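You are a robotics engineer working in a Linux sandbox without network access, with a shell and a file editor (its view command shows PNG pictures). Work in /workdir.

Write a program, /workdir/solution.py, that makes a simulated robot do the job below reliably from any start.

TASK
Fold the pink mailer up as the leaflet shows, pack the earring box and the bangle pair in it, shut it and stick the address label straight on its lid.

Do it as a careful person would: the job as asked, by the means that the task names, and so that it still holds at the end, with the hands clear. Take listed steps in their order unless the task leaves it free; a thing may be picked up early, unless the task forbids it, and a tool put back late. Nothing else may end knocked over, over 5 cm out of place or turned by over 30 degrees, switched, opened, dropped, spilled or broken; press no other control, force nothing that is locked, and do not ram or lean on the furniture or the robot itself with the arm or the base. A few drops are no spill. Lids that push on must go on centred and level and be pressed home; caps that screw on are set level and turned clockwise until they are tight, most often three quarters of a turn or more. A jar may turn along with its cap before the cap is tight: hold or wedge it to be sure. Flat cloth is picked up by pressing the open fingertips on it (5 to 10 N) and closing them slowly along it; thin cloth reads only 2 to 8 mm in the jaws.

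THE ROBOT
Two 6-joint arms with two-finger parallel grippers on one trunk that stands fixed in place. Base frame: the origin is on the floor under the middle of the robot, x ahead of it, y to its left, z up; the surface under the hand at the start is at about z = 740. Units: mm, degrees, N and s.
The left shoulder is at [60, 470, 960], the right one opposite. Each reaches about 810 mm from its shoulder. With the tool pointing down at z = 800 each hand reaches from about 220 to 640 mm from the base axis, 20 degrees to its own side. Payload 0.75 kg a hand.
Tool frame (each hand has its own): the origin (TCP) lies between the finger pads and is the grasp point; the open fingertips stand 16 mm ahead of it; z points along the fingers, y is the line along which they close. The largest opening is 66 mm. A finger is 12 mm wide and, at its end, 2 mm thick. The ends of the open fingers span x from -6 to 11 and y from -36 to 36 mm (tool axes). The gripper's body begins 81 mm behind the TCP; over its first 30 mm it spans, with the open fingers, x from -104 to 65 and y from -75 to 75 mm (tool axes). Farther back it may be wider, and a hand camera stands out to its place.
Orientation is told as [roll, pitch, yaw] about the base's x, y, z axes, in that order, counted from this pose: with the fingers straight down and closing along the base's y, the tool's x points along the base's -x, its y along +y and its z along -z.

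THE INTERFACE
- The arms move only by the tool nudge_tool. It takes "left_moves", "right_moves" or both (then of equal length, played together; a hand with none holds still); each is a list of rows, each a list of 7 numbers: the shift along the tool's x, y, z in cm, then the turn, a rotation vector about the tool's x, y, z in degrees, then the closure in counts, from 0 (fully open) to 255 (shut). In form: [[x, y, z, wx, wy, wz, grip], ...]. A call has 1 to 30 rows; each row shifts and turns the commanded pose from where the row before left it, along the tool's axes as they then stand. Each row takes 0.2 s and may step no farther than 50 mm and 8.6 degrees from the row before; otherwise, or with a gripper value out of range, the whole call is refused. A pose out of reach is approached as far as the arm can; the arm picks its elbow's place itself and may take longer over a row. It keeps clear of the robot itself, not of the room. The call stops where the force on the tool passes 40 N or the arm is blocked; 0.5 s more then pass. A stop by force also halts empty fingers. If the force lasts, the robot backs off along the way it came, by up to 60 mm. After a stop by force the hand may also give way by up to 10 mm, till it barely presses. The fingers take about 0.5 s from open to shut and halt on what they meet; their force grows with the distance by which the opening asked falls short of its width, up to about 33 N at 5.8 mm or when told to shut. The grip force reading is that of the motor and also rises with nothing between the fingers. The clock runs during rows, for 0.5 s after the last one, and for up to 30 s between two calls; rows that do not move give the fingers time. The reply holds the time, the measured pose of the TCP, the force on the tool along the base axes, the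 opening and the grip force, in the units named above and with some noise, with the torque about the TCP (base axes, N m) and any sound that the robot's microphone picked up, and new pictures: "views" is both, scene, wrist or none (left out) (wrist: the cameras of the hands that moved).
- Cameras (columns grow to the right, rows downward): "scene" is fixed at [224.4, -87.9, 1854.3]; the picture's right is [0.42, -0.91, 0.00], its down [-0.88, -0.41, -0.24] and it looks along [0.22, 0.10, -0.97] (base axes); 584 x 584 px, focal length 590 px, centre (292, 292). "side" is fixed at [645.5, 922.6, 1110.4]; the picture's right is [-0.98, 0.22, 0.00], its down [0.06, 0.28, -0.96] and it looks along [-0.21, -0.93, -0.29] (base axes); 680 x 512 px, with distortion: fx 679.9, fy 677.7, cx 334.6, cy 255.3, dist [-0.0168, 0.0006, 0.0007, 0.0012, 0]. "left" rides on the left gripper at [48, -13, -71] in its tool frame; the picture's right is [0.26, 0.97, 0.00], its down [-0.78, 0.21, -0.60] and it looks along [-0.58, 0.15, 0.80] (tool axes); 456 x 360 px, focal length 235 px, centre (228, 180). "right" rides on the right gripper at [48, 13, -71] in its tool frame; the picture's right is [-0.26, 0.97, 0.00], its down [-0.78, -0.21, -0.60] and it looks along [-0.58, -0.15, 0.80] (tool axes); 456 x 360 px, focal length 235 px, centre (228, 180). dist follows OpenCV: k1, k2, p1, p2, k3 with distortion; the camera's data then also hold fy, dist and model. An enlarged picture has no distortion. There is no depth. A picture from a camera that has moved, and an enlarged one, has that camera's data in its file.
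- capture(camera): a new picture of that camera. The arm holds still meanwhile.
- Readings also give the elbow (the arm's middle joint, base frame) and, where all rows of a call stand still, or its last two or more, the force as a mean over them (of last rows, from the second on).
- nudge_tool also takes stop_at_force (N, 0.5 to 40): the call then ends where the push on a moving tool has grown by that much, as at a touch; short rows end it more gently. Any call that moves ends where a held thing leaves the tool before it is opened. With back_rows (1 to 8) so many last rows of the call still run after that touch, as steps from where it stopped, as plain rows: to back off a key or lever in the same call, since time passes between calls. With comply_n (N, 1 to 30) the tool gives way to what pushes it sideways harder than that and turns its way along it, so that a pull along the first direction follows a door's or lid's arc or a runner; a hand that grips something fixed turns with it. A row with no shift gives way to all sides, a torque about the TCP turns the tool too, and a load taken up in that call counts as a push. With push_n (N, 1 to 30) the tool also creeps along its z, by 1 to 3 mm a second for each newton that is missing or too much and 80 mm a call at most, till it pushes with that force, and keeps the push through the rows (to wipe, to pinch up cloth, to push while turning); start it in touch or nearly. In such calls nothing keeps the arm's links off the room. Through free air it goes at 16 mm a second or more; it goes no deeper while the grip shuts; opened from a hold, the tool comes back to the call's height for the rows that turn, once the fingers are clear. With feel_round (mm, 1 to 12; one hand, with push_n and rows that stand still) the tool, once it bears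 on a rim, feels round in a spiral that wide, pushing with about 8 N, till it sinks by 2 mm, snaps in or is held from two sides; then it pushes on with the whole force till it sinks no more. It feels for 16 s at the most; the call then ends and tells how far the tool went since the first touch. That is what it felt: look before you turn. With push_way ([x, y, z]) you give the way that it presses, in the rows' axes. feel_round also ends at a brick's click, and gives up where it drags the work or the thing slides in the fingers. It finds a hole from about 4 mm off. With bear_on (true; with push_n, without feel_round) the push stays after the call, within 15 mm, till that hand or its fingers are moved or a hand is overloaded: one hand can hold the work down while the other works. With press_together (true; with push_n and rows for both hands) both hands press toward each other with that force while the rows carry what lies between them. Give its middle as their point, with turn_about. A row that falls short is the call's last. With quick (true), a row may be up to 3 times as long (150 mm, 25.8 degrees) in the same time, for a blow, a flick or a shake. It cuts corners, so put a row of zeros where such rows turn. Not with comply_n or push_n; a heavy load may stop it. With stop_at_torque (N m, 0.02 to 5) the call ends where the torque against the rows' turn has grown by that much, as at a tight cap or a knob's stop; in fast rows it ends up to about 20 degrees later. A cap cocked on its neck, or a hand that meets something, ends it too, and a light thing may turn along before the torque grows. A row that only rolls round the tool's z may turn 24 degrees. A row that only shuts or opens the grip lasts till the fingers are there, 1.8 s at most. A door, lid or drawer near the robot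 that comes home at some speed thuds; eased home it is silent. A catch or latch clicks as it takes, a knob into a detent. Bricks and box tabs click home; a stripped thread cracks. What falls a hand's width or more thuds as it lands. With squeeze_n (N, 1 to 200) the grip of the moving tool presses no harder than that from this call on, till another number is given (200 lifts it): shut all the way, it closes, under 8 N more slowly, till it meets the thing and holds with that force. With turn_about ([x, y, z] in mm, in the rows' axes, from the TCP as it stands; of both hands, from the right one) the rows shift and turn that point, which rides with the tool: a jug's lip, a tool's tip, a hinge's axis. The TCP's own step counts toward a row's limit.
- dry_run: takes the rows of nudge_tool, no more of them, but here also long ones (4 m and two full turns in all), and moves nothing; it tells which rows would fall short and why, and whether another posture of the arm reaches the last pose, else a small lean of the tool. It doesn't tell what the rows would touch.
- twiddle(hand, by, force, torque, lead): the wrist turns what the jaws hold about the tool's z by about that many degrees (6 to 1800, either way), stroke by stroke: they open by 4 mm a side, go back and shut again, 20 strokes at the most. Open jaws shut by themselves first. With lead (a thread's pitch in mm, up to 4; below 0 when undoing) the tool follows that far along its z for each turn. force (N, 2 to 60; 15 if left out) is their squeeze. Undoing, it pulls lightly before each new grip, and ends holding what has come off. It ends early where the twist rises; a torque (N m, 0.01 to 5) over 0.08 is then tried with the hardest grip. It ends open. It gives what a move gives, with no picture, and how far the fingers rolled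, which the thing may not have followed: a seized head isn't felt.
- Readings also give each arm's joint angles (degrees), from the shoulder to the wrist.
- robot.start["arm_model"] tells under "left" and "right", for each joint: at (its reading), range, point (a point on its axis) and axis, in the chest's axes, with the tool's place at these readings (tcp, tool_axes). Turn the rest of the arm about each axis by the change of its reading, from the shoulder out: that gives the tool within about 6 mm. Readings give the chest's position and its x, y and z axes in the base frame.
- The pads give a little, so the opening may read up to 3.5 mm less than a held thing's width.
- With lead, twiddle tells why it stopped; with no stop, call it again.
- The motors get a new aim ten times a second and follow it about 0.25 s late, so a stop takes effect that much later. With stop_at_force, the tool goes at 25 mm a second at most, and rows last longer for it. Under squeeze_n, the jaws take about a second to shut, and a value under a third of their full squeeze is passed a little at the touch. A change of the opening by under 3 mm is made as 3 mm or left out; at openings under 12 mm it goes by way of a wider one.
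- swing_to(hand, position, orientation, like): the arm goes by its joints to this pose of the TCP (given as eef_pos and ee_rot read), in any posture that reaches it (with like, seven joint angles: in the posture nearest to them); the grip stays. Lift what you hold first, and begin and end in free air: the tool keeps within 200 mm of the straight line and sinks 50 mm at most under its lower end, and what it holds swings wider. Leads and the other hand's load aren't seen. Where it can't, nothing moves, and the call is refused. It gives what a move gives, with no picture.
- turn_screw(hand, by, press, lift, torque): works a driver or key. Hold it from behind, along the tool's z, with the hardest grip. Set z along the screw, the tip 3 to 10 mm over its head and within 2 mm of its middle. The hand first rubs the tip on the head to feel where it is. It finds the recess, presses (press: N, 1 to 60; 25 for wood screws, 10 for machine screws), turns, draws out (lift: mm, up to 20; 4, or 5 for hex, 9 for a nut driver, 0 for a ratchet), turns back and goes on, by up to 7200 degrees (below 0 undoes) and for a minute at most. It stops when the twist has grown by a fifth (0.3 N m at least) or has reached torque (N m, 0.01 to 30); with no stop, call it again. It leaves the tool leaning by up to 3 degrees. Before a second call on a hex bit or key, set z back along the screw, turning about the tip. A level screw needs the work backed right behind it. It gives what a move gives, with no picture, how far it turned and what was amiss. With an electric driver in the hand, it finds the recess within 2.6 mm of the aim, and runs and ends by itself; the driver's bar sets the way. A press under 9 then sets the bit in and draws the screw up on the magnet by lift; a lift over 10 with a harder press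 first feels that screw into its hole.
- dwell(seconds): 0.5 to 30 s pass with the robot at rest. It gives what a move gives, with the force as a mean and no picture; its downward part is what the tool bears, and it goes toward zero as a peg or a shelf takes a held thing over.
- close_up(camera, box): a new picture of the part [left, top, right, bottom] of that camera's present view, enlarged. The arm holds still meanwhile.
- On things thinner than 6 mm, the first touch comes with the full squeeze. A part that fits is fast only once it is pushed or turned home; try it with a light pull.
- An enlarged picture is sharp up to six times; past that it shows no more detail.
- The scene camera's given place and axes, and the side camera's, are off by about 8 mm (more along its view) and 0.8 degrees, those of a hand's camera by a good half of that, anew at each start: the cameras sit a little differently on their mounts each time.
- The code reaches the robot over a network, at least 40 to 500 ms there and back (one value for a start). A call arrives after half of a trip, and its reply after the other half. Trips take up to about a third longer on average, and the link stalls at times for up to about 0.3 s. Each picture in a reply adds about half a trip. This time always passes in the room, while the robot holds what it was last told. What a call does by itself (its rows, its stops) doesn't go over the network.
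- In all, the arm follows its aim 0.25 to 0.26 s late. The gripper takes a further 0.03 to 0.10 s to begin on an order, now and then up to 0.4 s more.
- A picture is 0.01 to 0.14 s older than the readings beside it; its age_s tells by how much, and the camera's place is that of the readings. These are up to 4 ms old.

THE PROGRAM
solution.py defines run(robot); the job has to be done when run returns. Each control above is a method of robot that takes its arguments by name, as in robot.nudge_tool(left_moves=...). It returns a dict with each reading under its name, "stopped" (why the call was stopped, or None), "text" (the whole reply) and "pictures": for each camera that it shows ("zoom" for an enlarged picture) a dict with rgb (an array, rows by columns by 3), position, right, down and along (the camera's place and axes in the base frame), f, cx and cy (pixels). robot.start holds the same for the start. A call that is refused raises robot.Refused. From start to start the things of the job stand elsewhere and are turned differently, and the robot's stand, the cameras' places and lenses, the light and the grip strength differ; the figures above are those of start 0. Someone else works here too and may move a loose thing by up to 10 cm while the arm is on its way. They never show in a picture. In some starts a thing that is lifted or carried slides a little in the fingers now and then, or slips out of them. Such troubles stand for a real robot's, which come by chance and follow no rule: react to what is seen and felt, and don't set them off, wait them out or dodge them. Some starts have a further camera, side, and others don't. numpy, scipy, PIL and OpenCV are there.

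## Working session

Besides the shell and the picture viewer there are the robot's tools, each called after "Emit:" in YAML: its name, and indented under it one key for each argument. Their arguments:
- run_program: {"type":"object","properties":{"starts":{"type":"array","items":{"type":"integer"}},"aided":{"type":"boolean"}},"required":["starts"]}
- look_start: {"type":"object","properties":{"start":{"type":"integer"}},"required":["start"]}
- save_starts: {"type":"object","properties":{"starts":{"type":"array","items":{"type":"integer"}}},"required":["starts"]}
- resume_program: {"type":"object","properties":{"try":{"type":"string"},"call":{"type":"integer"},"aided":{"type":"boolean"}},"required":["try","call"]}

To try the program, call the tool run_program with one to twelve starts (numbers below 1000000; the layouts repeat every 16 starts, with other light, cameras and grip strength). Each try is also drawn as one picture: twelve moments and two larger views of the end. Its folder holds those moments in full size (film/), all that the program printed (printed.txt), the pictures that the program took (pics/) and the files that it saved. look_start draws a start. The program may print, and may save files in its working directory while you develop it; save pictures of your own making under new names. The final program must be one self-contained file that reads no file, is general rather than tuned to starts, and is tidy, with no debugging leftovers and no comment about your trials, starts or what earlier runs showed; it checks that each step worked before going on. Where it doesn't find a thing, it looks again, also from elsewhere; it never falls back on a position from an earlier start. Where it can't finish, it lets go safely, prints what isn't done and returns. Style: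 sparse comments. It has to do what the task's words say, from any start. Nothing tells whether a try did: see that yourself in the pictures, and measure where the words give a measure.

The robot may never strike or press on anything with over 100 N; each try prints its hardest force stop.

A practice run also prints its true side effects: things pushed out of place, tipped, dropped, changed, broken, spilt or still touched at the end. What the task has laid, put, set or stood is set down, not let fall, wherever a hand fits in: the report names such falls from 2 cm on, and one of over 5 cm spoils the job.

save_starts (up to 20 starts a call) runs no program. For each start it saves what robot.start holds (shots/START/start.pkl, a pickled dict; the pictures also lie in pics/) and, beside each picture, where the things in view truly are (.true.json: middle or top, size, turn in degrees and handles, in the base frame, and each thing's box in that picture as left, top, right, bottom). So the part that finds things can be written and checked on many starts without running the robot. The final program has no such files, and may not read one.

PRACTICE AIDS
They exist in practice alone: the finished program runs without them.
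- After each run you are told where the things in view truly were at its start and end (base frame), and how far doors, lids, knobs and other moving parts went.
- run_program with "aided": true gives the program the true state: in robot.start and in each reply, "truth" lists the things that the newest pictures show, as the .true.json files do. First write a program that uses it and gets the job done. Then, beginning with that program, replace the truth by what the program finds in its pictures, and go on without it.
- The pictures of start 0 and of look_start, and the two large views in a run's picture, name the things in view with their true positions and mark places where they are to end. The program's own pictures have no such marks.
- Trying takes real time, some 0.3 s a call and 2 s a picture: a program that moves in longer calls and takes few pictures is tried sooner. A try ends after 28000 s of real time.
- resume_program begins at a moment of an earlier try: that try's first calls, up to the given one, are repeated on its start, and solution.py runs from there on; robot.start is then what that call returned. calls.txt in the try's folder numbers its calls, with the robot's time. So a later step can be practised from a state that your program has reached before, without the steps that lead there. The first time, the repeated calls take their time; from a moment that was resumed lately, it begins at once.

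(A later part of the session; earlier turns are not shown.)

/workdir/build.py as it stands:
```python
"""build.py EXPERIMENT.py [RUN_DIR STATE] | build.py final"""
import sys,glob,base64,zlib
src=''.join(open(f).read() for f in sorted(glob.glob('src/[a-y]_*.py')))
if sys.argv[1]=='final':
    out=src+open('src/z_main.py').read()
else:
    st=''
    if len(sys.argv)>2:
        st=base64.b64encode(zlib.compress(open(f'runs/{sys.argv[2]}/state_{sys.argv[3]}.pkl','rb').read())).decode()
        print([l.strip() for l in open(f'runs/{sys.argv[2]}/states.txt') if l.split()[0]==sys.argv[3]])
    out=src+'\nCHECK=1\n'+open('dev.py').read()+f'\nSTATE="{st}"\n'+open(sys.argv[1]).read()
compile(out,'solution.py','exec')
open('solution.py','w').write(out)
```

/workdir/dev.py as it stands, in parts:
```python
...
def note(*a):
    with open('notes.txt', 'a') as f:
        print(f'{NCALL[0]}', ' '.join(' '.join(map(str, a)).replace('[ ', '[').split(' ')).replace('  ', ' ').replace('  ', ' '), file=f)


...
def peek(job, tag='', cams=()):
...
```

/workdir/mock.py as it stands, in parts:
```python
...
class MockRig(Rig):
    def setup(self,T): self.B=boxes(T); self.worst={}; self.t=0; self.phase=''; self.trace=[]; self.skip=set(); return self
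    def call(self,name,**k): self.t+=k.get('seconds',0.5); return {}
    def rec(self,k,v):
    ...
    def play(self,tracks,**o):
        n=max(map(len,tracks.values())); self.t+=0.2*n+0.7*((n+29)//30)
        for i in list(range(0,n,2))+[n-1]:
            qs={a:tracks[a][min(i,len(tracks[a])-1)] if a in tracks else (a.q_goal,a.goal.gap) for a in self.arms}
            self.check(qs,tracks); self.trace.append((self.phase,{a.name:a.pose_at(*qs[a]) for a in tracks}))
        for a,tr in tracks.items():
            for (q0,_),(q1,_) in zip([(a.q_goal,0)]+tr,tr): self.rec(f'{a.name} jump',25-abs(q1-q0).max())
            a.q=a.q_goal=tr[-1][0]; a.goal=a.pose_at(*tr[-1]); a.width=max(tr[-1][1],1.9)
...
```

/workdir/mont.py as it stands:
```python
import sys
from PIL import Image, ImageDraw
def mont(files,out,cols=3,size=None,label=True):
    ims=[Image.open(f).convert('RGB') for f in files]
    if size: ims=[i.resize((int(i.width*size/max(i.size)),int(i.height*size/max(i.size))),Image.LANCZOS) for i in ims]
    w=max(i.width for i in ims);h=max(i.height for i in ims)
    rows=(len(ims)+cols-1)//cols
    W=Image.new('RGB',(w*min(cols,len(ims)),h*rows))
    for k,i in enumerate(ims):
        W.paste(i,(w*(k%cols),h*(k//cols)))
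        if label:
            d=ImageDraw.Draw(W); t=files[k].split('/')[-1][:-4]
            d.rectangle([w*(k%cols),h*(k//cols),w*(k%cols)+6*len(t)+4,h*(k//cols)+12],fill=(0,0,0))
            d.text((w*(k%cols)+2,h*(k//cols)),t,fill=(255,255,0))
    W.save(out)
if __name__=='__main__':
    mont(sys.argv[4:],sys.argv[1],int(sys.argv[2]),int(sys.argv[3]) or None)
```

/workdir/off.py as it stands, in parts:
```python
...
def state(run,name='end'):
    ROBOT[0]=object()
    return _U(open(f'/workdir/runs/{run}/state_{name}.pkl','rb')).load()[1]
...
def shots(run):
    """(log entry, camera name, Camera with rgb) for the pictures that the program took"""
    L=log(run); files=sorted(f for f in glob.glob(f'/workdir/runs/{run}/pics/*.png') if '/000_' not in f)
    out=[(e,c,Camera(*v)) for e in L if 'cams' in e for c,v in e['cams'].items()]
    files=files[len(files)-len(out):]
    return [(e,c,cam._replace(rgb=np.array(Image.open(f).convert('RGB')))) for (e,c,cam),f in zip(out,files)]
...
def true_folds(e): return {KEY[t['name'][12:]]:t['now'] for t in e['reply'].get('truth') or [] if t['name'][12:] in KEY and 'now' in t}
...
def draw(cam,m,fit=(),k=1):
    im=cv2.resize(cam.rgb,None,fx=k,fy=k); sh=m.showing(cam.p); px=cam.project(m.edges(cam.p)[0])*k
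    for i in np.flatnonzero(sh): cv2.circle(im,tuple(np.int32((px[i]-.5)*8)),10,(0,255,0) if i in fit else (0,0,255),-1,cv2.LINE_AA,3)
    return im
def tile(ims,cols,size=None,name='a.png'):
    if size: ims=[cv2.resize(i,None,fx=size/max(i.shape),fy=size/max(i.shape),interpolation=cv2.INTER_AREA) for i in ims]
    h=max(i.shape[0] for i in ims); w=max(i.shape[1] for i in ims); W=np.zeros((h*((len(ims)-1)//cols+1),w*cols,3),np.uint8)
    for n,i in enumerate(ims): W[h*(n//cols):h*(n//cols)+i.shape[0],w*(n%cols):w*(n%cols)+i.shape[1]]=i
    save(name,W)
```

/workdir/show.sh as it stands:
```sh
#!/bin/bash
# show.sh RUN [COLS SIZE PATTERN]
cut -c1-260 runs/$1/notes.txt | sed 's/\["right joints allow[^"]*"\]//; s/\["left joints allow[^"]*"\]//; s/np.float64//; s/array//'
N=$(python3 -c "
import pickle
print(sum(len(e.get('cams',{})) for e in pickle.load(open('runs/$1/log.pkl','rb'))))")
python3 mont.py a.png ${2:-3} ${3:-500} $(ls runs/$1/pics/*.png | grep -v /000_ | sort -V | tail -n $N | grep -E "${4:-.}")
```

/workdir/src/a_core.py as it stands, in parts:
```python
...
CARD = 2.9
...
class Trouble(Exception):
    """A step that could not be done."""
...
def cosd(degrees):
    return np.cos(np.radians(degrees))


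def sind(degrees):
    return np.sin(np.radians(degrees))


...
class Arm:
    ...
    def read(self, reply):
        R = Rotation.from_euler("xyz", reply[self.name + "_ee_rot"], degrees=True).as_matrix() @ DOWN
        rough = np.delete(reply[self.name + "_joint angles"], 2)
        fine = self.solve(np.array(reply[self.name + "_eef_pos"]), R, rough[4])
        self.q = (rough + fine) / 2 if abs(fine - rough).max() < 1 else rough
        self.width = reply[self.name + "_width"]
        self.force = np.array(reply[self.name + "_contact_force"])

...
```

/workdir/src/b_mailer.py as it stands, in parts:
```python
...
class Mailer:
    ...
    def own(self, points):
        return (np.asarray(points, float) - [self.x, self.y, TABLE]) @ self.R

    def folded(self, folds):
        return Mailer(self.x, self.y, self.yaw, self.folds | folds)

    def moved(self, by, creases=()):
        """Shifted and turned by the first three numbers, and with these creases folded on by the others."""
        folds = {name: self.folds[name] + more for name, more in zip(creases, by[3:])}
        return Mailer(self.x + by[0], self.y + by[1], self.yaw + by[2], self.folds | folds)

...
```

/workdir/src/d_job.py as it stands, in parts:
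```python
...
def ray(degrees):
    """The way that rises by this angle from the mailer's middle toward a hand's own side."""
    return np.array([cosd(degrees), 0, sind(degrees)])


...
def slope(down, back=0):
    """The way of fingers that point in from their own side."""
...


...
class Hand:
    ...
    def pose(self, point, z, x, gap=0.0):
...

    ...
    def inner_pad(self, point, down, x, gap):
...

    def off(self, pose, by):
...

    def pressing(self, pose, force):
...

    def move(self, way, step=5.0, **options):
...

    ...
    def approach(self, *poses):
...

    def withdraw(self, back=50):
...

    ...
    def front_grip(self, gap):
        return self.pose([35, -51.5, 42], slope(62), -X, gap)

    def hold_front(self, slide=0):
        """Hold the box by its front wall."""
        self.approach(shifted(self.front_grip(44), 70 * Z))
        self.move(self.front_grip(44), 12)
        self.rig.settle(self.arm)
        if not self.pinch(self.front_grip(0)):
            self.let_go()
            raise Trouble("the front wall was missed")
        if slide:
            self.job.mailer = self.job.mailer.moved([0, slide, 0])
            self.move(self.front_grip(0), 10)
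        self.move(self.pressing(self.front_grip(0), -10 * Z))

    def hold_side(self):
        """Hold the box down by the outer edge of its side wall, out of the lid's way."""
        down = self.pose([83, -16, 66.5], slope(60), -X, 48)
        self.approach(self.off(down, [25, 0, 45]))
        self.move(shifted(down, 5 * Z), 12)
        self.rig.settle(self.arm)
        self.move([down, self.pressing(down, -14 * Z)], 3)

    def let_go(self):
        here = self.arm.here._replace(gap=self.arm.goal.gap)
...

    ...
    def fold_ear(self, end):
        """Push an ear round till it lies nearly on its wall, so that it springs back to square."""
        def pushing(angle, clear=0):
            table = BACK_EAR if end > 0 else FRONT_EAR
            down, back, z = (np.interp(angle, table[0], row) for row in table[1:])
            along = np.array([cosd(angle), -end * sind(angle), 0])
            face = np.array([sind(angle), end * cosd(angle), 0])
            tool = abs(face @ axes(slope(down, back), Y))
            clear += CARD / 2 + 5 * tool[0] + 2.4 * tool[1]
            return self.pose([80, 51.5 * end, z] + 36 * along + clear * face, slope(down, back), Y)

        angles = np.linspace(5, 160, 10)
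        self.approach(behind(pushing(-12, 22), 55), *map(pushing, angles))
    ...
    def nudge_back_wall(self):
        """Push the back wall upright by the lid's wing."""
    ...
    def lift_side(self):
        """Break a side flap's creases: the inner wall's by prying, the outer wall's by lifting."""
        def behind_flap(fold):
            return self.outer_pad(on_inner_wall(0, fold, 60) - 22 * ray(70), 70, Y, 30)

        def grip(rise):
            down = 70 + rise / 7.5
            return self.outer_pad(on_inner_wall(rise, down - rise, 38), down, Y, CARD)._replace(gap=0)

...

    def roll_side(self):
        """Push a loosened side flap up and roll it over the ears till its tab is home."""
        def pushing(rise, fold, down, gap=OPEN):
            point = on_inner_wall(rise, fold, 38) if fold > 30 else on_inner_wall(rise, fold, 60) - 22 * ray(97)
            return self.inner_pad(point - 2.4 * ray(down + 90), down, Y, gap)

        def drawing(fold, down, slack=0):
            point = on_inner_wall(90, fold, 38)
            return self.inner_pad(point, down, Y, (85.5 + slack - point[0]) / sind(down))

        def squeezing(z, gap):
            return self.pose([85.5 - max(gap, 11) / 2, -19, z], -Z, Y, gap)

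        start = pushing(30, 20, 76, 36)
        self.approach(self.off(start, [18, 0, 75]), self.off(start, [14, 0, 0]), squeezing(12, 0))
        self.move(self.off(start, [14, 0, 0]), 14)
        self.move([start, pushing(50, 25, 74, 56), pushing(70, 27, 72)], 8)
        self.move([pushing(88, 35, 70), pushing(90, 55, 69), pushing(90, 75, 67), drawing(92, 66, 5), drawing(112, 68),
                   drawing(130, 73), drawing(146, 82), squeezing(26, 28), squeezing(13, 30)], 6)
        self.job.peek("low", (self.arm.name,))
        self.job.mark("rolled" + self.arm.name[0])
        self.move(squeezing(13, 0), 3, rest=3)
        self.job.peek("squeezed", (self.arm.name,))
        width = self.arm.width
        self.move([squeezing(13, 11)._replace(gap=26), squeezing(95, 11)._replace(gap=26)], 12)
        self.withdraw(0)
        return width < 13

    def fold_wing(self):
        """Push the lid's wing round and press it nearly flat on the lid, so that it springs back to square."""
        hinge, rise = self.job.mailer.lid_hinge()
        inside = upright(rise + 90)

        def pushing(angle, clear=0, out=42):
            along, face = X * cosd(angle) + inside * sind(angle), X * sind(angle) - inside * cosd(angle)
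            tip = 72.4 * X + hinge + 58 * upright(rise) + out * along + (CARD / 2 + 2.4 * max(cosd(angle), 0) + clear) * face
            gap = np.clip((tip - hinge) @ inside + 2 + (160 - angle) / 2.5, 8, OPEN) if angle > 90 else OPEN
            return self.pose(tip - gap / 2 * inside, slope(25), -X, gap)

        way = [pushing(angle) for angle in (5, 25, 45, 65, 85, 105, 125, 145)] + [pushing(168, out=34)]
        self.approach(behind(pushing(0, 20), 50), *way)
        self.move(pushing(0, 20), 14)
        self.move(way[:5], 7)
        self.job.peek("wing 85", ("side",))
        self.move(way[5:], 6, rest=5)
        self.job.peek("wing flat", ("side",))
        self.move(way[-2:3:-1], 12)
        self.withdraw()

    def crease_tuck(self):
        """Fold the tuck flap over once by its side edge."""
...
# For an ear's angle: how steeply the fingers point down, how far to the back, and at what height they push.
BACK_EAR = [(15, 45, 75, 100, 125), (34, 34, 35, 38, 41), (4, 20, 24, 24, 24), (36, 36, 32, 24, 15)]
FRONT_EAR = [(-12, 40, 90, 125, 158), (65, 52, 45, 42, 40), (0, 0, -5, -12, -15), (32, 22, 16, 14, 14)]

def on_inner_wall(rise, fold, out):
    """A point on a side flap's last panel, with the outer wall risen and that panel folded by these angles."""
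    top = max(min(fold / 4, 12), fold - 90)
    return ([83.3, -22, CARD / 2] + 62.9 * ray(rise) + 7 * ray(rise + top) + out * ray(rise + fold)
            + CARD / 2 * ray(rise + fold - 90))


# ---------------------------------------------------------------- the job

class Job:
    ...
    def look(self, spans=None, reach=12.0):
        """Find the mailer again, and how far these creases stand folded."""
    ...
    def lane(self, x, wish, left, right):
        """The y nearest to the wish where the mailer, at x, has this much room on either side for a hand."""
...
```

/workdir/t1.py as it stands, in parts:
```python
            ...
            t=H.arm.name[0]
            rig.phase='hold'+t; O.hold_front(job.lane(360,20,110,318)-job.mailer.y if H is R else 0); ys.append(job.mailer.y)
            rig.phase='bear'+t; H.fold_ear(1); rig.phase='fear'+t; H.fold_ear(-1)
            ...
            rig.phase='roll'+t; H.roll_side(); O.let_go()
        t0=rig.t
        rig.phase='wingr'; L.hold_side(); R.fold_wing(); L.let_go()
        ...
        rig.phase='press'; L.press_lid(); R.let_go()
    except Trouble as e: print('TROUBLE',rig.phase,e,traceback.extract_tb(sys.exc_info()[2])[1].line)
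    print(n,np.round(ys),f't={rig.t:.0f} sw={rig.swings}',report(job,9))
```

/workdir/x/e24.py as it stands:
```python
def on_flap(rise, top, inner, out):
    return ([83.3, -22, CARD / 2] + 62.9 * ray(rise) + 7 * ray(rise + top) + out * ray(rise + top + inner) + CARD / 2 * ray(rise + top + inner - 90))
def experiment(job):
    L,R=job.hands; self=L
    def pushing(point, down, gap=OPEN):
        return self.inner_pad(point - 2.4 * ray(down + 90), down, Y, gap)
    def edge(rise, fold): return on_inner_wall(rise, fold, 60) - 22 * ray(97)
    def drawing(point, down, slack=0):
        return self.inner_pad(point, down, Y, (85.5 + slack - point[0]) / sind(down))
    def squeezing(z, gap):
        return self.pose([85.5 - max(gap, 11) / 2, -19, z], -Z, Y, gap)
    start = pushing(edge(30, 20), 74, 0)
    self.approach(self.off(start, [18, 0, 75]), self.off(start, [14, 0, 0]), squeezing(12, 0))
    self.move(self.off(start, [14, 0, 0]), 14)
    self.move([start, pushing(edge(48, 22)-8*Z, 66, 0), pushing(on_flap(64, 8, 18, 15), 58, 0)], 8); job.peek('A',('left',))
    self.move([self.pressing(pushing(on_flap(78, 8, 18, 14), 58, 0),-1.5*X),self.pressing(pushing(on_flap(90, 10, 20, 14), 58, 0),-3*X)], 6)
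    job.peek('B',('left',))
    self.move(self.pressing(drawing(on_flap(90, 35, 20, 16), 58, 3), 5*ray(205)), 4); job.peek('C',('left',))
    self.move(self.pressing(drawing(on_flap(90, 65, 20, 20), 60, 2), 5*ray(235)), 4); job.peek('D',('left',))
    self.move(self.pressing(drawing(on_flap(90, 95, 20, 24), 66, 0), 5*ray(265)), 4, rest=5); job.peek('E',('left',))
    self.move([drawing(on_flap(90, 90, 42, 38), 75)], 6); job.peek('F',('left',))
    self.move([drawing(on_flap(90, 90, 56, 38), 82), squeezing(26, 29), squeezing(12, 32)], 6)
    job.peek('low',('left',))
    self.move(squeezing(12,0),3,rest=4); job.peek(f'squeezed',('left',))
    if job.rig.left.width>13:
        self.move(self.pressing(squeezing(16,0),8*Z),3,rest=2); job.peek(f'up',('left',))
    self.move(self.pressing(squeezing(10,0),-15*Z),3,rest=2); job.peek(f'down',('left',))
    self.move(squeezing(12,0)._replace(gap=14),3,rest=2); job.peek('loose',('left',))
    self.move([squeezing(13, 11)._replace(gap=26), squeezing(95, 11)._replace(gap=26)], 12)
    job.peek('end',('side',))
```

Emit:
resume_program:
  try: "032_start4"
  call: 170
  aided: true

```text
start 4: the program ran to its end; ended at 390 s after 13 calls; force stops 1, the hardest at 40 N; side effects: mailer front is still touched; mailer left side is still touched; mailer left inner is still touched; picture: runs/036_start4/film.png
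truly, at the start (base frame, mm): pink mailer middle [250.0, -43.0, 741.0], turned -66.0 degrees; earring box middle [342.0, 339.0, 760.0], turned 7.0 degrees; pink mailer inside top [254.0, -41.0, 743.0], turned -66.0 degrees; bangle pair middle [344.0, 234.0, 761.0], turned 1.0 degrees; address label middle [310.0, -379.0, 815.0], turned -73.0 degrees; pink mailer right back ear middle [367.0, -103.0, 741.0], turned to 0.0 degrees (shut 90.0, open 0.0); pink mailer right outer wall middle [297.0, -148.0, 741.0], turned to -0.0 degrees (shut 90.0, open 0.0); pink mailer right wall top middle [312.0, -180.0, 741.0], turned to -0.0 degrees (shut 90.0, open 0.0); pink mailer right inner wall middle [326.0, -211.0, 741.0], turned to -0.0 degrees (shut 90.0, open 0.0); pink mailer back wall middle [326.0, -9.0, 741.0], turned to -0.0 degrees (shut 90.0, open 0.0); pink mailer right lid wing middle [439.0, -62.0, 741.0], turned to 0.0 degrees (shut 90.0, open 0.0); pink mailer right front ear middle [218.0, -170.0, 741.0], turned to -0.0 degrees (shut 90.0, open 0.0); pink mailer lid middle [400.0, 24.0, 741.0], turned to -0.0 degrees (shut 90.0, open 0.0); pink mailer front wall middle [175.0, -77.0, 741.0], turned to 0.0 degrees (shut 90.0, open 0.0); pink mailer left back ear middle [283.0, 84.0, 741.0], turned to 0.0 degrees (shut 90.0, open 0.0); pink mailer left outer wall middle [203.0, 62.0, 741.0], turned to -0.0 degrees (shut 90.0, open 0.0)
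truly, at the end (base frame, mm): pink mailer middle [365.0, -67.0, 741.0], turned -93.0 degrees; earring box middle [342.0, 339.0, 760.0], turned 7.0 degrees; pink mailer inside top [369.0, -67.0, 743.0], turned -93.0 degrees; bangle pair middle [344.0, 234.0, 761.0], turned 1.0 degrees; address label middle [310.0, -379.0, 815.0], turned -73.0 degrees; pink mailer left wall top middle [369.0, 14.0, 807.0], turned to 41.3 degrees (shut 90.0, open 0.0); pink mailer left inner wall middle [368.0, -19.0, 816.0], turned to 35.6 degrees (shut 90.0, open 0.0); pink mailer front wall middle [313.0, -64.0, 773.0], turned to 89.9 degrees (shut 90.0, open 0.0); pink mailer left front ear middle [340.0, 11.0, 772.0], turned to 99.8 degrees (shut 90.0, open 0.0); pink mailer left outer wall middle [369.0, 16.0, 773.0], turned to 90.7 degrees (shut 90.0, open 0.0); pink mailer right front ear middle [301.0, -165.0, 772.0], turned to -17.2 degrees (shut 90.0, open 0.0); pink mailer left back ear middle [402.0, 10.0, 774.0], turned to 92.9 degrees (shut 90.0, open 0.0); pink mailer left lid wing middle [433.0, 25.0, 854.0], turned to 1.4 degrees (shut 90.0, open 0.0); pink mailer right outer wall middle [359.0, -181.0, 742.0], turned to 0.7 degrees (shut 90.0, open 0.0); pink mailer lid middle [429.0, -70.0, 854.0], turned to 1.2 degrees (shut 90.0, open 0.0); pink mailer back wall middle [420.0, -69.0, 773.0], turned to 83.3 degrees (shut 90.0, open 0.0)
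truly, parts that move: pink mailer right back ear turns from 90 (shut) to 0 (open) degrees: 0 at the start, -13.2 to 0 on the way, -13.2 at the end; pink mailer right outer wall turns from 90 (shut) to 0 (open) degrees: -0 at the start, -0 to 0.7 on the way, 0.7 at the end; pink mailer right wall top turns from 90 (shut) to 0 (open) degrees: -0 at the start, -0.1 to -0 on the way, -0.1 at the end; pink mailer right inner wall turns from 90 (shut) to 0 (open) degrees: -0 at the start, -0 to -0 on the way, -0 at the end; pink mailer back wall turns from 90 (shut) to 0 (open) degrees: -0 at the start, -0 to 84.6 on the way, 83.3 at the end; pink mailer right lid wing turns from 90 (shut) to 0 (open) degrees: 0 at the start, 0 to 0.3 on the way, 0.3 at the end; pink mailer right front ear turns from 90 (shut) to 0 (open) degrees: -0 at the start, -17.3 to -0 on the way, -17.2 at the end; pink mailer lid turns from 90 (shut) to 0 (open) degrees: -0 at the start, -0 to 1.2 on the way, 1.2 at the end
.py", line 320, in move
    self.play({arm: track[1:] + track[-1:] * rest for arm, track in tracks.items()}, **options)
    ~~~~~~~~~^^^^^^^^^^^^^^^^^^^^^^^^^^^^^^^^^^^^^^^^^^^^^^^^^^^^^^^^^^^^^^^^^^^^^^^^^^^^^^^^^^
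  File "solution.py", line 1324, in _checked
    return _play(self, tracks, **k)
  File "solution.py", line 300, in play
    raise Trouble(f"the arm was stopped: {reply['stopped']}")
<run_path>.Trouble: the arm was stopped: stopped in row 3 (left hand): the force on the tool passed its limit at 40 N (the readings are from after the stop); the commanded pose is now the measured one
```

```bash
cd /workdir && ./show.sh 036_start4 5 320 | sed 's/Rbe=-13 Rfe=-17//; s/| R \[.*//'
```

```text
173 A L [-120.7 -20.2 77.8] miss [-4.1 1.8 -0.6] w 0.0 F [-1 -2 1] 
174  truth: B=84 F=90 Lbe=84 Lfe=87 Li=21 Lw=1 Lo=61 Lt=12  | [-8.6 -4.7 1. ] 3 0
175 B L [-77.7 -22.6 83.6] miss [-4.2 3. -1.4] w 0.0 F [-4 -3 1] 
176  truth: B=84 F=90 Lbe=90 Lfe=90 Li=20 Lw=1 Lo=90 Lt=12 lid=1 Rfe=-17 | [-8.6 -4.7 2. ] 3 0
177 C L [-73.8 -23. 76.4] miss [-1.8 5.7 3.1] w 25.2 F [-2 -1 4] 
178  truth: B=84 F=90 Lbe=90 Lfe=90 Li=34 Lw=1 Lo=90 Lt=23 lid=1 Rfe=-17 | [-8.6 -4.7 1. ] 3 0
179 D L [-70.7 -22.7 71.3] miss [0. 5.4 14.8] w 34.3 F [-12 -8 18] 
180  truth: B=83 F=90 Lbe=96 Lfe=110 Li=36 Lw=1 Lo=91 Lt=31 lid=1 Rfe=-17 | [-8.6 -4.7 1. ] 3 0
181 E L [-67.6 -18.3 69.6] miss [5.5 7.6 30.3] w 35.1 F [-16 -10 28] 
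182  truth: B=83 F=90 Lbe=98 Lfe=114 Li=36 Lw=1 Lo=91 Lt=37 lid=1 Rfe=-17 | [-6.7 -2.6 1. ] 2 0
183  SOUND ['stopped in row 3 (left hand): the force on the tool passed its limit at 40 N (the readings are from after the stop); the commanded pose is now the measured one']
183 Traceback (most recent call last):
 File "solution.py", line 1265, in run
 experiment(job)
 ~~~~~~~~~~^^^^^
 File "solution.py", line 1351, in experiment
 self.move([drawing(on_flap(90, 90, 42, 38), 75)], 6); job.peek('F',('left',))
 ~~~~~~~~~^^^^^^^^^^^^^^^^^^^^^^^^^^^^^^^^^^^^^^^^^^^
 File "solution.py", line 727, in move
 self.rig.move({self.arm: way}, step=step, **options)
 ~~~~~~~~~~~~~^^^^^^^^^^^^^^^^^^^^^^^^^^^^^^^^^^^^^^^
 File "solution.py", line 320, in move
 self.play({arm: track[1:] + track[-1:] * rest for arm, track in tracks.items()}, **options)
 ~~~~~~~~~^^^^^^^^^^^^^^^^^^^^^^^^^^^^^^^^^^^^^^^^^^^^^^^^^^^^^^^^^^^^^^^^^^^^^^^^^^^^^^^^^^
 File "solution.py", line 1324, in _checked
 return _play(self, tracks, **k)
 File "solution.py", line 300, in play
 raise Trouble(f"the arm was stopped: {reply['stopped']}")
<run_path>.Trouble: the arm was stopped: stopped in row 3 (left hand): the force on the tool passed its limit at 40 N (the readings are from after the stop); the commanded pose is now the measured one
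```

```bash
cd /workdir && sed -i 's/on_flap(90, 35, 20, 16), 58, 3)/on_flap(90, 35, 20, 14), 58, 14)/; s/on_flap(90, 65, 20, 20), 60, 2)/on_flap(90, 65, 20, 17), 60, 11)/; s/on_flap(90, 95, 20, 24), 66, 0)/on_flap(90, 95, 20, 22), 66, 3)/' x/e24.py && python3 build.py x/e24.py 032_start4 lifted
```

```text
['lifted 170']
```

Emit:
resume_program:
  try: "032_start4"
  call: 170
  aided: true

```text
start 4: the program ran to its end; ended at 405 s after 24 calls; force stops 0; side effects: mailer front is still touched; picture: runs/037_start4/film.png
truly, at the start (base frame, mm): pink mailer middle [250.0, -43.0, 741.0], turned -66.0 degrees; earring box middle [342.0, 339.0, 760.0], turned 7.0 degrees; pink mailer inside top [254.0, -41.0, 743.0], turned -66.0 degrees; bangle pair middle [344.0, 234.0, 761.0], turned 1.0 degrees; address label middle [310.0, -379.0, 815.0], turned -73.0 degrees; pink mailer right back ear middle [367.0, -103.0, 741.0], turned to 0.0 degrees (shut 90.0, open 0.0); pink mailer right outer wall middle [297.0, -148.0, 741.0], turned to -0.0 degrees (shut 90.0, open 0.0); pink mailer right wall top middle [312.0, -180.0, 741.0], turned to -0.0 degrees (shut 90.0, open 0.0); pink mailer right inner wall middle [326.0, -211.0, 741.0], turned to -0.0 degrees (shut 90.0, open 0.0); pink mailer back wall middle [326.0, -9.0, 741.0], turned to -0.0 degrees (shut 90.0, open 0.0); pink mailer right lid wing middle [439.0, -62.0, 741.0], turned to 0.0 degrees (shut 90.0, open 0.0); pink mailer right front ear middle [218.0, -170.0, 741.0], turned to -0.0 degrees (shut 90.0, open 0.0); pink mailer lid middle [400.0, 24.0, 741.0], turned to -0.0 degrees (shut 90.0, open 0.0); pink mailer front wall middle [175.0, -77.0, 741.0], turned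 to 0.0 degrees (shut 90.0, open 0.0); pink mailer left back ear middle [283.0, 84.0, 741.0], turned to 0.0 degrees (shut 90.0, open 0.0); pink mailer left outer wall middle [203.0, 62.0, 741.0], turned to -0.0 degrees (shut 90.0, open 0.0)
truly, at the end (base frame, mm): pink mailer middle [362.0, -63.0, 742.0], turned -91.0 degrees; earring box middle [342.0, 339.0, 760.0], turned 7.0 degrees; pink mailer inside top [366.0, -63.0, 743.0], turned -91.0 degrees; bangle pair middle [344.0, 234.0, 761.0], turned 1.0 degrees; address label middle [310.0, -379.0, 815.0], turned -73.0 degrees; pink mailer front wall middle [310.0, -62.0, 773.0], turned to 90.1 degrees (shut 90.0, open 0.0); pink mailer left wall top middle [363.0, 17.0, 805.0], turned to 80.0 degrees (shut 90.0, open 0.0); pink mailer right front ear middle [301.0, -163.0, 772.0], turned to -17.2 degrees (shut 90.0, open 0.0); pink mailer left lid wing middle [417.0, 31.0, 854.0], turned to 1.4 degrees (shut 90.0, open 0.0); pink mailer left inner wall middle [363.0, 13.0, 775.0], turned to 99.3 degrees (shut 90.0, open 0.0); pink mailer left outer wall middle [364.0, 20.0, 773.0], turned to 89.6 degrees (shut 90.0, open 0.0); pink mailer left front ear middle [335.0, 17.0, 772.0], turned to 89.5 degrees (shut 90.0, open 0.0); pink mailer left back ear middle [393.0, 16.0, 772.0], turned to 89.4 degrees (shut 90.0, open 0.0); pink mailer right outer wall middle [359.0, -178.0, 742.0], turned to 0.7 degrees (shut 90.0, open 0.0); pink mailer lid middle [416.0, -64.0, 854.0], turned to 0.9 degrees (shut 90.0, open 0.0); pink mailer back wall middle [414.0, -64.0, 773.0], turned to 88.4 degrees (shut 90.0, open 0.0)
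truly, parts that move: pink mailer right back ear turns from 90 (shut) to 0 (open) degrees: 0 at the start, -13.2 to 0 on the way, -13.2 at the end; pink mailer right outer wall turns from 90 (shut) to 0 (open) degrees: -0 at the start, -0 to 0.7 on the way, 0.7 at the end; pink mailer right wall top turns from 90 (shut) to 0 (open) degrees: -0 at the start, -0.1 to -0 on the way, -0.1 at the end; pink mailer right inner wall turns from 90 (shut) to 0 (open) degrees: -0 at the start, -0 to -0 on the way, -0 at the end; pink mailer back wall turns from 90 (shut) to 0 (open) degrees: -0 at the start, -0 to 88.4 on the way, 88.4 at the end; pink mailer right lid wing turns from 90 (shut) to 0 (open) degrees: 0 at the start, 0 to 0.3 on the way, 0.3 at the end; pink mailer right front ear turns from 90 (shut) to 0 (open) degrees: -0 at the start, -17.3 to -0 on the way, -17.2 at the end; pink mailer lid turns from 90 (shut) to 0 (open) degrees: -0 at the start, -0 to 1.2 on the way, 0.9 at the end
```

```bash
cd /workdir && ./show.sh 037_start4 5 320 | sed 's/Rbe=-13 Rfe=-17//; s/| R \[.*//'
```

```text
173 A L [-120.5 -20.8 77.3] miss [-4. 1.2 -1.1] w 0.0 F [-2 -2 1] 
174  truth: B=84 F=90 Lbe=84 Lfe=87 Li=21 Lw=1 Lo=61 Lt=12  | [-8.6 -4.7 2. ] 3 0
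175 B L [-77.9 -22.3 83.6] miss [-4.4 3.3 -1.4] w 0.0 F [-4 -4 1] 
176  truth: B=84 F=90 Lbe=90 Lfe=90 Li=20 Lw=1 Lo=90 Lt=12 lid=1 Rfe=-17 | [-8.6 -4.7 2. ] 3 0
177 C L [-78.1 -23.9 74.2] miss [0.1 4.8 5. ] w 37.4 F [0 -1 6] 
178  truth: B=84 F=90 Lbe=89 Lfe=89 Li=36 Lw=1 Lo=89 Lt=22 lid=1 Rfe=-17 | [-8.6 -4.7 1. ] 3 0
179 D L [-76.4 -23.9 58.9] miss [0.3 4.2 4.3] w 41.9 F [-2 -1 3] 
180  truth: B=84 F=90 Lbe=89 Lfe=89 Li=42 Lw=1 Lo=86 Lt=50 lid=1 Rfe=-17 | [-8.6 -4.7 1. ] 3 0
181 E L [-75.6 -23.6 42.9] miss [-0.1 2.3 3.1] w 36.4 F [-3 -1 3] 
182  truth: B=84 F=90 Lbe=89 Lfe=89 Li=38 Lw=1 Lo=87 Lt=86 lid=1 Rfe=-17 | [-8.6 -4.7 1. ] 3 0
183 F L [-68.4 -21.7 37. ] miss [-2.1 0.3 2.2] w 39.8 F [-6 -3 3] 
184  truth: B=84 F=90 Lbe=92 Lfe=90 Li=36 Lw=1 Lo=90 Lt=90 lid=1 Rfe=-17 | [-8.6 -4.7 1. ] 3 0
184  TIGHT {'hands': 9}
185 low L [-71.1 -16.3 16.2] miss [-1.6 2.7 4.2] w 32.8 F [-4 -2 5] 
186  truth: B=84 F=90 Lbe=91 Lfe=90 Li=61 Lw=1 Lo=90 Lt=92  | [-8.6 -4.7 1. ] 3 0
186  TIGHT {'hands': 12}
187 squeezed L [-82.1 -14.9 16.5] miss [-2.1 4.1 4.5] w 8.6 F [2 2 2] 
188  truth: B=84 F=90 Lbe=90 Lfe=90 Li=110 Lw=1 Lo=90 Lt=70  | [-7.7 -3.7 1. ] 3 0
189  SOUND ['heard: click']
189 down L [-82.1 -14.6 15.6] miss [9.9 13. 29.7] w 8.3 F [-3 -2 25] ['heard: click']
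190  truth: B=88 F=90 Lbe=90 Lfe=90 Li=100 Lw=1 Lo=90 Lt=80  | [-7.7 -3.7 1. ] 3 0
191 loose L [-81.5 -14.7 15.8] miss [-1.5 4.3 3.8] w 14.0 F [1 0 1] 
192  truth: B=88 F=90 Lbe=89 Lfe=90 Li=99 Lw=1 Lo=90 Lt=80  | [-7.7 -3.7 2. ] 3 0
193 end L [-84.2 -15.8 92.8] miss [-4.2 3.2 -2.2] w 26.0 F [1 1 -2] 
194  truth: B=88 F=90 Lbe=89 Lfe=90 Li=99 Lw=1 Lo=90 Lt=80 Rfe=-17 | [-7.7 -3.7 2. ] 3 0
```

```bash
cd /workdir && python3 - <<'EOF'
s=open('src/d_job.py').read()
a=s.index("    def roll_side(self):"); b=s.index("    def fold_wing(self):")
s=s[:a]+'''    def roll_side(self):
        """Push a loosened side flap up, iron its top flat on the ears and squeeze its tab home; tells whether it clicked."""
        def pushing(point, down):
            return self.pose(point - 2.4 * ray(down + 90), slope(down), Y)

        def drawing(top, inner, out, down, slack=0):
            point = on_flap(90, top, inner, out)
            return self.inner_pad(point, down, Y, (85.5 + slack - point[0]) / sind(down))

        def squeezing(z, gap):
            return self.pose([85.5 - max(gap, 11) / 2, -19, z], -Z, Y, gap)

        start = pushing(on_flap(30, 5, 15, 60) - 22 * ray(97), 74)
        self.approach(self.off(start, [18, 0, 75]), self.off(start, [14, 0, 0]), squeezing(12, 0))
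        self.move(self.off(start, [14, 0, 0]), 14)
        self.move([start, pushing(on_flap(48, 6, 16, 60) - 30 * ray(95), 66), pushing(on_flap(64, 8, 18, 15), 58),
                   self.pressing(pushing(on_flap(78, 8, 18, 14), 58), -1.5 * X),
                   self.pressing(pushing(on_flap(90, 10, 20, 13), 58), -3 * X)], 7)
        self.move([self.pressing(drawing(35, 20, 13, 58, 14), 6 * ray(200)), self.pressing(drawing(65, 20, 16, 60, 11), 6 * ray(230)),
                   self.pressing(drawing(95, 22, 22, 66, 3), 6 * ray(260))], 4)
        self.job.peek("ironed", (self.arm.name,))
        self.move(drawing(90, 45, 38, 75), 6, rest=12)
        self.move([drawing(90, 56, 38, 82), squeezing(26, 29), squeezing(11, 32)], 6)
        self.job.peek("low", (self.arm.name,))
        self.rig.heard = ""
        for force in (12, 16, 18, 18):
            self.move(squeezing(13, 0), 3, rest=3)
            self.job.peek("squeezed", (self.arm.name,))
            if "click" not in self.rig.heard:
                self.move(self.pressing(squeezing(10, 0), -force * Z), 3, rest=2)
            self.move([squeezing(12, 0), squeezing(13, 14)], 4, rest=2)
            self.job.peek("eased", (self.arm.name,))
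            if "click" in self.rig.heard:
                break
        self.move([squeezing(13, 11)._replace(gap=26), squeezing(95, 11)._replace(gap=26)], 12)
        self.withdraw(0)
        return "click" in self.rig.heard

'''+s[b:]
a=s.index("def on_inner_wall("); b=s.index("# ---------------------------------------------------------------- the job")
s=s[:a]+'''def on_flap(rise, top, inner, out):
    """A point on the outside of a side flap's last panel, with its three creases folded by these angles."""
    return ([83.3, -22, CARD / 2] + 62.9 * ray(rise) + 7 * ray(rise + top) + out * ray(rise + top + inner)
            + CARD / 2 * ray(rise + top + inner - 90))


'''+s[b:]
s=s.replace("on_inner_wall(0, fold, 60) - 22 * ray(70)","on_flap(0, fold / 6, fold * 5 / 6, 60) - 22 * ray(70)")
s=s.replace("on_inner_wall(rise, down - rise, 38)","on_flap(rise, (down - rise) / 6, (down - rise) * 5 / 6, 38)")
s=s.replace("return self.pose([35, -51.5, 42], slope(62), -X, gap)","return self.pose([35, -51.5, 46], slope(57), -X, gap)")
s=s.replace('''    def hold_front(self, slide=0):''','''    def hold_front(self):''')
s=s.replace('''        if slide:
            self.job.mailer = self.job.mailer.moved([0, slide, 0])
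            self.move(self.front_grip(0), 10)
        self.move(self.pressing(self.front_grip(0), -10 * Z))
''','''        self.move(self.pressing(self.front_grip(0), -10 * Z))

    def slide(self, y):
        """Draw the box, held by its front wall, along the table to this y."""
        if abs(y - self.job.mailer.y) > 10:
            self.move(self.front_grip(0))
            self.job.mailer = self.job.mailer.moved([0, y - self.job.mailer.y, 0])
            self.move(self.front_grip(0), 10)
            self.move(self.pressing(self.front_grip(0), -10 * Z))
        self.job.look({"back": (60, 100)})
''')
s=s.replace('''            return self.pose([80, 51.5 * end, z] + 36 * along + clear * face, slope(down, back), Y)

        angles''','''            hinge = [80, end * (51.5 + z * cosd(wall)), z]
            return self.pose(hinge + np.interp(angle, (45, 100), (31, 35)) * along + clear * face, slope(down, back), Y)

        wall = self.job.mailer.folds["back"] if end > 0 else 90
        angles''')
s=s.replace("(36, 36, 32, 24, 15)]","(32, 32, 29, 23, 15)]")
s+='''
    def fold_ears(self, hand):
        ears = {1: ("back ear", hand.s), -1: ("front ear", hand.s)}
        for _ in range(4):
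            open_ends = [end for end, ear in ears.items() if self.mailer.folds[ear] < 74]
            if not open_ends:
                return
            for end in open_ends:
                hand.fold_ear(end)
                self.mailer = self.mailer.folded({ears[end]: 85})
            hand.withdraw(0)
            if self.look({"back": (60, 100)} | dict.fromkeys(ears.values(), (-30, 130)))["back"] < 82:
                hand.nudge_back_wall()
                self.mailer = self.mailer.folded({"back": 87})
        raise Trouble("the ears do not stay folded in")

    def fold_side(self, hand, holder):
        holder.hold_front()
        holder.slide(self.lane(360, -20, 242, 234) if hand is self.left else self.lane(360, 20, 110, 318))
        self.fold_ears(hand)
        self.mark("ears" + hand.arm.name[0])
        if not hand.lift_side():
            raise Trouble("the side flap was missed")
        if self.mailer.y * hand.s > 95:
            hand.withdraw(0)
            holder.slide(80 * hand.s)
        self.mark("lifted" + hand.arm.name[0])
        if not hand.roll_side():
            raise Trouble("the side wall's tab does not click home")
        holder.let_go()
        self.mailer = self.mailer.folded({"back": 89, "front": 90, ("top", hand.s): 80, ("inner", hand.s): 100}
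                                         | {(name, hand.s): 90 for name in ("outer", "back ear", "front ear")})
        self.look({"back": (80, 95), "lid": (-15, 15)})
'''
open('src/d_job.py','w').write(s)
t=open('t1.py').read()
a=t.index("            rig.phase='hold'+t"); b=t.index("        t0=rig.t")
t=t[:a]+"            rig.phase='side'+t; job.fold_side(H,O); ys.append(job.mailer.y)\n"+t[b:]
open('t1.py','w').write(t)
m=open('mock.py').read()
m=m.replace("self.t+=k.get('seconds',0.5); return {}","self.t+=k.get('seconds',0.5); return {}").replace("        n=max(map(len,tracks.values())); self.t+=","        self.heard+='click'; n=max(map(len,tracks.values())); self.t+=")
open('mock.py','w').write(m)
EOF
cat > x/e25.py <<'EOF'
def experiment(job):
    L,R=job.hands
    job.mailer=job.mailer.folded({('outer',-1):90,('top',-1):80,('inner',-1):100,('back ear',-1):90,('front ear',-1):90,'back':89,'front':90})
    R.let_go(); job.look({'back':(80,100)})
    job.fold_side(R,L); job.peek('end',('side',)); job.mark('right')
    L.hold_side(); job.peek('hold',('side',)); R.fold_wing(); L.let_go(); job.mailer=job.mailer.folded({('wing',1):90})
    job.look({'back':(80,100),'lid':(-20,40),('wing',1):(30,130)}); job.mark('wingr')
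    R.hold_side(); note('tuck',L.crease_tuck()); job.mailer=job.mailer.folded({'tuck':55}); job.look({'back':(80,100),'lid':(-20,60),'tuck':(0,100)}); job.mark('tuck')
    L.fold_wing(); job.mailer=job.mailer.folded({('wing',-1):90}); job.look({'back':(80,100),'lid':(-20,60),'tuck':(0,100),('wing',-1):(30,130)}); job.mark('wingl')
EOF
python3 build.py x/e25.py 037_start4 end; timeout 500 python3 t1.py 4 15
```

```text
['end 194']
4 [-69. -66. -66.  29.] t=559 sw=10 front: R feeder=-2
TROUBLE sider the right wrist would have to flip 
15 [ -82. -135.  -80.] t=418 sw=10 sidel: L sing=7
```

```bash
cd /workdir && sed -i 's/traceback.extract_tb(sys.exc_info()\[2\])\[1\].line/[f.line[:90] for f in traceback.extract_tb(sys.exc_info()[2])[1:3]]/' t1.py && (nohup python3 t1.py 15 12 0 1 2 3 5 6 7 > m1.txt 2>&1 &) ; (nohup python3 t1.py 8 9 10 11 13 14 > m2.txt 2>&1 &) ; echo ok
```

```text
ok
```

Emit:
resume_program:
  try: "037_start4"
  call: 194
  aided: true

```text
start 4: the program ran to its end; ended at 564 s after 62 calls; force stops 0; side effects: mailer front is still touched; picture: runs/038_start4/film.png
truly, at the start (base frame, mm): pink mailer middle [250.0, -43.0, 741.0], turned -66.0 degrees; earring box middle [342.0, 339.0, 760.0], turned 7.0 degrees; pink mailer inside top [254.0, -41.0, 743.0], turned -66.0 degrees; bangle pair middle [344.0, 234.0, 761.0], turned 1.0 degrees; address label middle [310.0, -379.0, 815.0], turned -73.0 degrees; pink mailer right back ear middle [367.0, -103.0, 741.0], turned to 0.0 degrees (shut 90.0, open 0.0); pink mailer right outer wall middle [297.0, -148.0, 741.0], turned to -0.0 degrees (shut 90.0, open 0.0); pink mailer right wall top middle [312.0, -180.0, 741.0], turned to -0.0 degrees (shut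 90.0, open 0.0); pink mailer right inner wall middle [326.0, -211.0, 741.0], turned to -0.0 degrees (shut 90.0, open 0.0); pink mailer back wall middle [326.0, -9.0, 741.0], turned to -0.0 degrees (shut 90.0, open 0.0); pink mailer right lid wing middle [439.0, -62.0, 741.0], turned to 0.0 degrees (shut 90.0, open 0.0); pink mailer right front ear middle [218.0, -170.0, 741.0], turned to -0.0 degrees (shut 90.0, open 0.0); pink mailer lid middle [400.0, 24.0, 741.0], turned to -0.0 degrees (shut 90.0, open 0.0); pink mailer front wall middle [175.0, -77.0, 741.0], turned to 0.0 degrees (shut 90.0, open 0.0); pink mailer left back ear middle [283.0, 84.0, 741.0], turned to 0.0 degrees (shut 90.0, open 0.0); pink mailer left outer wall middle [203.0, 62.0, 741.0], turned to -0.0 degrees (shut 90.0, open 0.0)
truly, at the end (base frame, mm): pink mailer middle [362.0, 36.0, 742.0], turned -91.0 degrees; earring box middle [342.0, 339.0, 760.0], turned 7.0 degrees; pink mailer inside top [366.0, 36.0, 743.0], turned -91.0 degrees; bangle pair middle [344.0, 234.0, 761.0], turned 1.0 degrees; address label middle [310.0, -379.0, 815.0], turned -73.0 degrees; pink mailer left front ear middle [334.0, 117.0, 772.0], turned to 89.5 degrees (shut 90.0, open 0.0); pink mailer front wall middle [311.0, 37.0, 773.0], turned to 90.0 degrees (shut 90.0, open 0.0); pink mailer left wall top middle [363.0, 117.0, 805.0], turned to 80.0 degrees (shut 90.0, open 0.0); pink mailer left inner wall middle [363.0, 113.0, 775.0], turned to 99.2 degrees (shut 90.0, open 0.0); pink mailer left outer wall middle [363.0, 120.0, 773.0], turned to 89.6 degrees (shut 90.0, open 0.0); pink mailer left back ear middle [392.0, 116.0, 772.0], turned to 89.5 degrees (shut 90.0, open 0.0); pink mailer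 back wall middle [414.0, 36.0, 773.0], turned to 90.2 degrees (shut 90.0, open 0.0); pink mailer lid middle [413.0, 36.0, 855.0], turned to 0.6 degrees (shut 90.0, open 0.0); pink mailer left lid wing middle [413.0, 131.0, 854.0], turned to 1.2 degrees (shut 90.0, open 0.0); pink mailer right front ear middle [332.0, -41.0, 772.0], turned to 96.4 degrees (shut 90.0, open 0.0); pink mailer right back ear middle [390.0, -40.0, 772.0], turned to 99.0 degrees (shut 90.0, open 0.0)
truly, parts that move: pink mailer right back ear turns from 90 (shut) to 0 (open) degrees: 0 at the start, -13.2 to 165.9 on the way, 99 at the end; pink mailer right outer wall turns from 90 (shut) to 0 (open) degrees: -0 at the start, -0 to 0.7 on the way, 0.5 at the end; pink mailer right wall top turns from 90 (shut) to 0 (open) degrees: -0 at the start, -0.1 to -0 on the way, -0.1 at the end; pink mailer right inner wall turns from 90 (shut) to 0 (open) degrees: -0 at the start, -0 to 0.1 on the way, 0.1 at the end; pink mailer back wall turns from 90 (shut) to 0 (open) degrees: -0 at the start, -0 to 90.3 on the way, 90.2 at the end; pink mailer right lid wing turns from 90 (shut) to 0 (open) degrees: 0 at the start, 0 to 0.3 on the way, 0.3 at the end; pink mailer right front ear turns from 90 (shut) to 0 (open) degrees: -0 at the start, -17.3 to 165 on the way, 96.4 at the end; pink mailer lid turns from 90 (shut) to 0 (open) degrees: -0 at the start, -0 to 1.2 on the way, 0.6 at the end
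Traceback (most recent call last):
  File "solution.py", line 1315, in run
    experiment(job)
    ~~~~~~~~~~^^^^^
  File "solution.py", line 1385, in experiment
    job.fold_side(R,L); job.peek('end',('side',)); job.mark('right')
    ~~~~~~~~~~~~~^^^^^
  File "solution.py", line 1152, in fold_side
    self.fold_ears(hand)
    ~~~~~~~~~~~~~~^^^^^^
  File "solution.py", line 1147, in fold_ears
    raise Trouble("the ears do not stay folded in")
<run_path>.Trouble: the ears do not stay folded in
```

```bash
cd /workdir && ./show.sh 038_start4 5 320 | cut -c1-200; cat m1.txt m2.txt
```

```text
197 look 364 -68 -92.0 n=233 B=89
197  truth: B=88 F=90 Lbe=89 Lfe=90 Li=99 Lw=1 Lo=90 Lt=80 | [-4.9 -2. 1. ] 1 0
211 look 366 30 -91.6 n=210 B=83
211  truth: B=89 F=90 Lbe=89 Lfe=90 Li=99 Lw=1 Lo=90 Lt=80 Rfe=-17 | [-5.7 -3.9 2. ] 2 0
215 ear over L [-33.5 -53.5 47.7] miss [8. 5.9 15. ] w 2.6 F [1 -1 16] | R [49.3 39.1 16.9] miss [-1.3 -2.1 -0.5] w 0.0 F [2 -2 1] 
216  truth: B=90 F=90 Lbe=90 Lfe=90 Li=99 Lo=90 Lt=80 Rbe=164 Rfe=-17 | [-5.7 -3.9 2. ] 2 0
224 ear over R [50.2 -33.4 14.8] miss [4.1 8.4 1.4] w 0.0 F [3 1 1] 
225  truth: B=90 F=90 Lbe=90 Lfe=90 Li=99 Lo=90 Lt=80 Rbe=95 Rfe=165 | [-6.7 -4. 2. ] 2 0
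229 look 366 31 -91.5 n=235 B=83 Rbe=-3 Rfe=98
229  truth: B=90 F=90 Lbe=90 Lfe=90 Li=99 Lw=1 Lo=90 Lt=80 Rbe=95 Rfe=96 | [-6.1 -3.9 2. ] 2 0
233 ear over R [50.5 38.6 16.7] miss [-0.1 -2.6 -0.7] w 0.0 F [2 -2 1] 
234  truth: B=90 F=90 Lbe=90 Lfe=90 Li=99 Lo=90 Lt=80 Rbe=163 Rfe=96 | [-6.1 -2.9 2. ] 2 0
238 look 366 31 -91.7 n=245 B=83 Rbe=-4 Rfe=97
238  truth: B=90 F=90 Lbe=90 Lfe=90 Li=99 Lw=1 Lo=90 Lt=80 Rbe=96 Rfe=96 | [-6. -3.8 2. ] 1 0
242 ear over L [-33.4 -53.3 47.2] miss [7.3 6. 14.5] w 2.6 F [0 0 16] | R [49.3 40. 17.7] miss [-1.3 -1.2 0.2] w 0.0 F [0 -1 2] 
243  truth: B=90 F=90 Lbe=90 Lfe=90 Li=99 Lo=90 Lt=80 Rbe=166 Rfe=96 | [-6. -3.8 2. ] 2 0
247 look 366 31 -91.8 n=243 B=83 Rbe=-3 Rfe=98
247  truth: B=90 F=90 Lbe=90 Lfe=90 Li=99 Lw=1 Lo=90 Lt=80 Rbe=99 Rfe=96 | [-5.3 -3.9 2. ] 1 0
251 ear over R [50.8 38.6 16.4] miss [0.2 -2.5 -1.1] w 0.0 F [1 -2 2] 
252  truth: B=90 F=90 Lbe=90 Lfe=90 Li=99 Lo=90 Lt=80 Rbe=163 Rfe=96 | [-6.3 -3.9 2. ] 1 0
256 look 366 31 -91.8 n=243 B=83 Rbe=-3 Rfe=98
256  truth: B=90 F=90 Lbe=90 Lfe=90 Li=99 Lw=1 Lo=90 Lt=80 Rbe=99 Rfe=96 | [-5.3 -3.9 2. ] 1 0
256 Traceback (most recent call last):
 File "solution.py", line 1315, in run
 experiment(job)
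 ~~~~~~~~~~^^^^^
 File "solution.py", line 1385, in experiment
 job.fold_side(R,L); job.peek('end',('side',)); job.mark('right')
 ~~~~~~~~~~~~~^^^^^
 File "solution.py", line 1152, in fold_side
 self.fold_ears(hand)
 ~~~~~~~~~~~~~~^^^^^^
 File "solution.py", line 1147, in fold_ears
 raise Trouble("the ears do not stay folded in")
<run_path>.Trouble: the ears do not stay folded in

TROUBLE sider the right wrist would have to flip ['', '']
15 [ -82. -135.  -80.] t=418 sw=10 sidel: L sing=7
12 [-42. -42. -42.  20.] t=553 sw=10 sidel: L board=8
0 [-20. -20. -20.  70.] t=558 sw=10 wingr: R feeder=9
1 [-20.  -8.  -8.  84.] t=557 sw=10 wingr: R feeder=5
2 [-20. -18. -18.  73.] t=559 sw=10 
3 [-20. -20. -20.  47.] t=552 sw=10 wingr: R feeder=6
TROUBLE sidel the left wrist would have to flip ['', '']
5 [17. 17.] t=279 sw=6 front: R feeder=2
6 [-42. -47. -47.  37.] t=555 sw=10 
7 [-59. -57. -57.  39.] t=555 sw=10 wingr: R feeder=8
8 [-20. -20. -20.  64.] t=557 sw=10 
9 [-20. -20. -20.  62.] t=558 sw=10 front: R feeder=4
10 [-20. -20. -20.  20.] t=551 sw=10 sidel: L board=6
TROUBLE sidel the left wrist would have to flip ['', '']
11 [10. 26.] t=279 sw=6 front: R feeder=9, R label=9
13 [-20. -20. -20.  63.] t=558 sw=10 front: R feeder=3
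TROUBLE sidel the left wrist would have to flip ['', '']
14 [-20.  39.] t=279 sw=6 front: R feeder=8, R label=8
```

```bash
cd /workdir && cat > t8.py <<'EOF'
from off import *
run=sys.argv[1]; S=shots(run); job=state(run); ims=[]
for e,c,cam in S:
    if e['n'] in map(int,sys.argv[2:]):
        tf=true_folds(e); m=job.mailer.folded(tf)
        ims+=[cam.rgb,draw(cam,job.mailer),draw(cam,m)]
        print(cam.p,job.mailer.own(cam.p),cam.rgb.shape)
tile(ims,3,600)
EOF
python3 t8.py 038_start4 256
```

```text
[ 541.1  145.8 1768.2] [-120.7  171.7 1028.2] (584, 584, 3)
```

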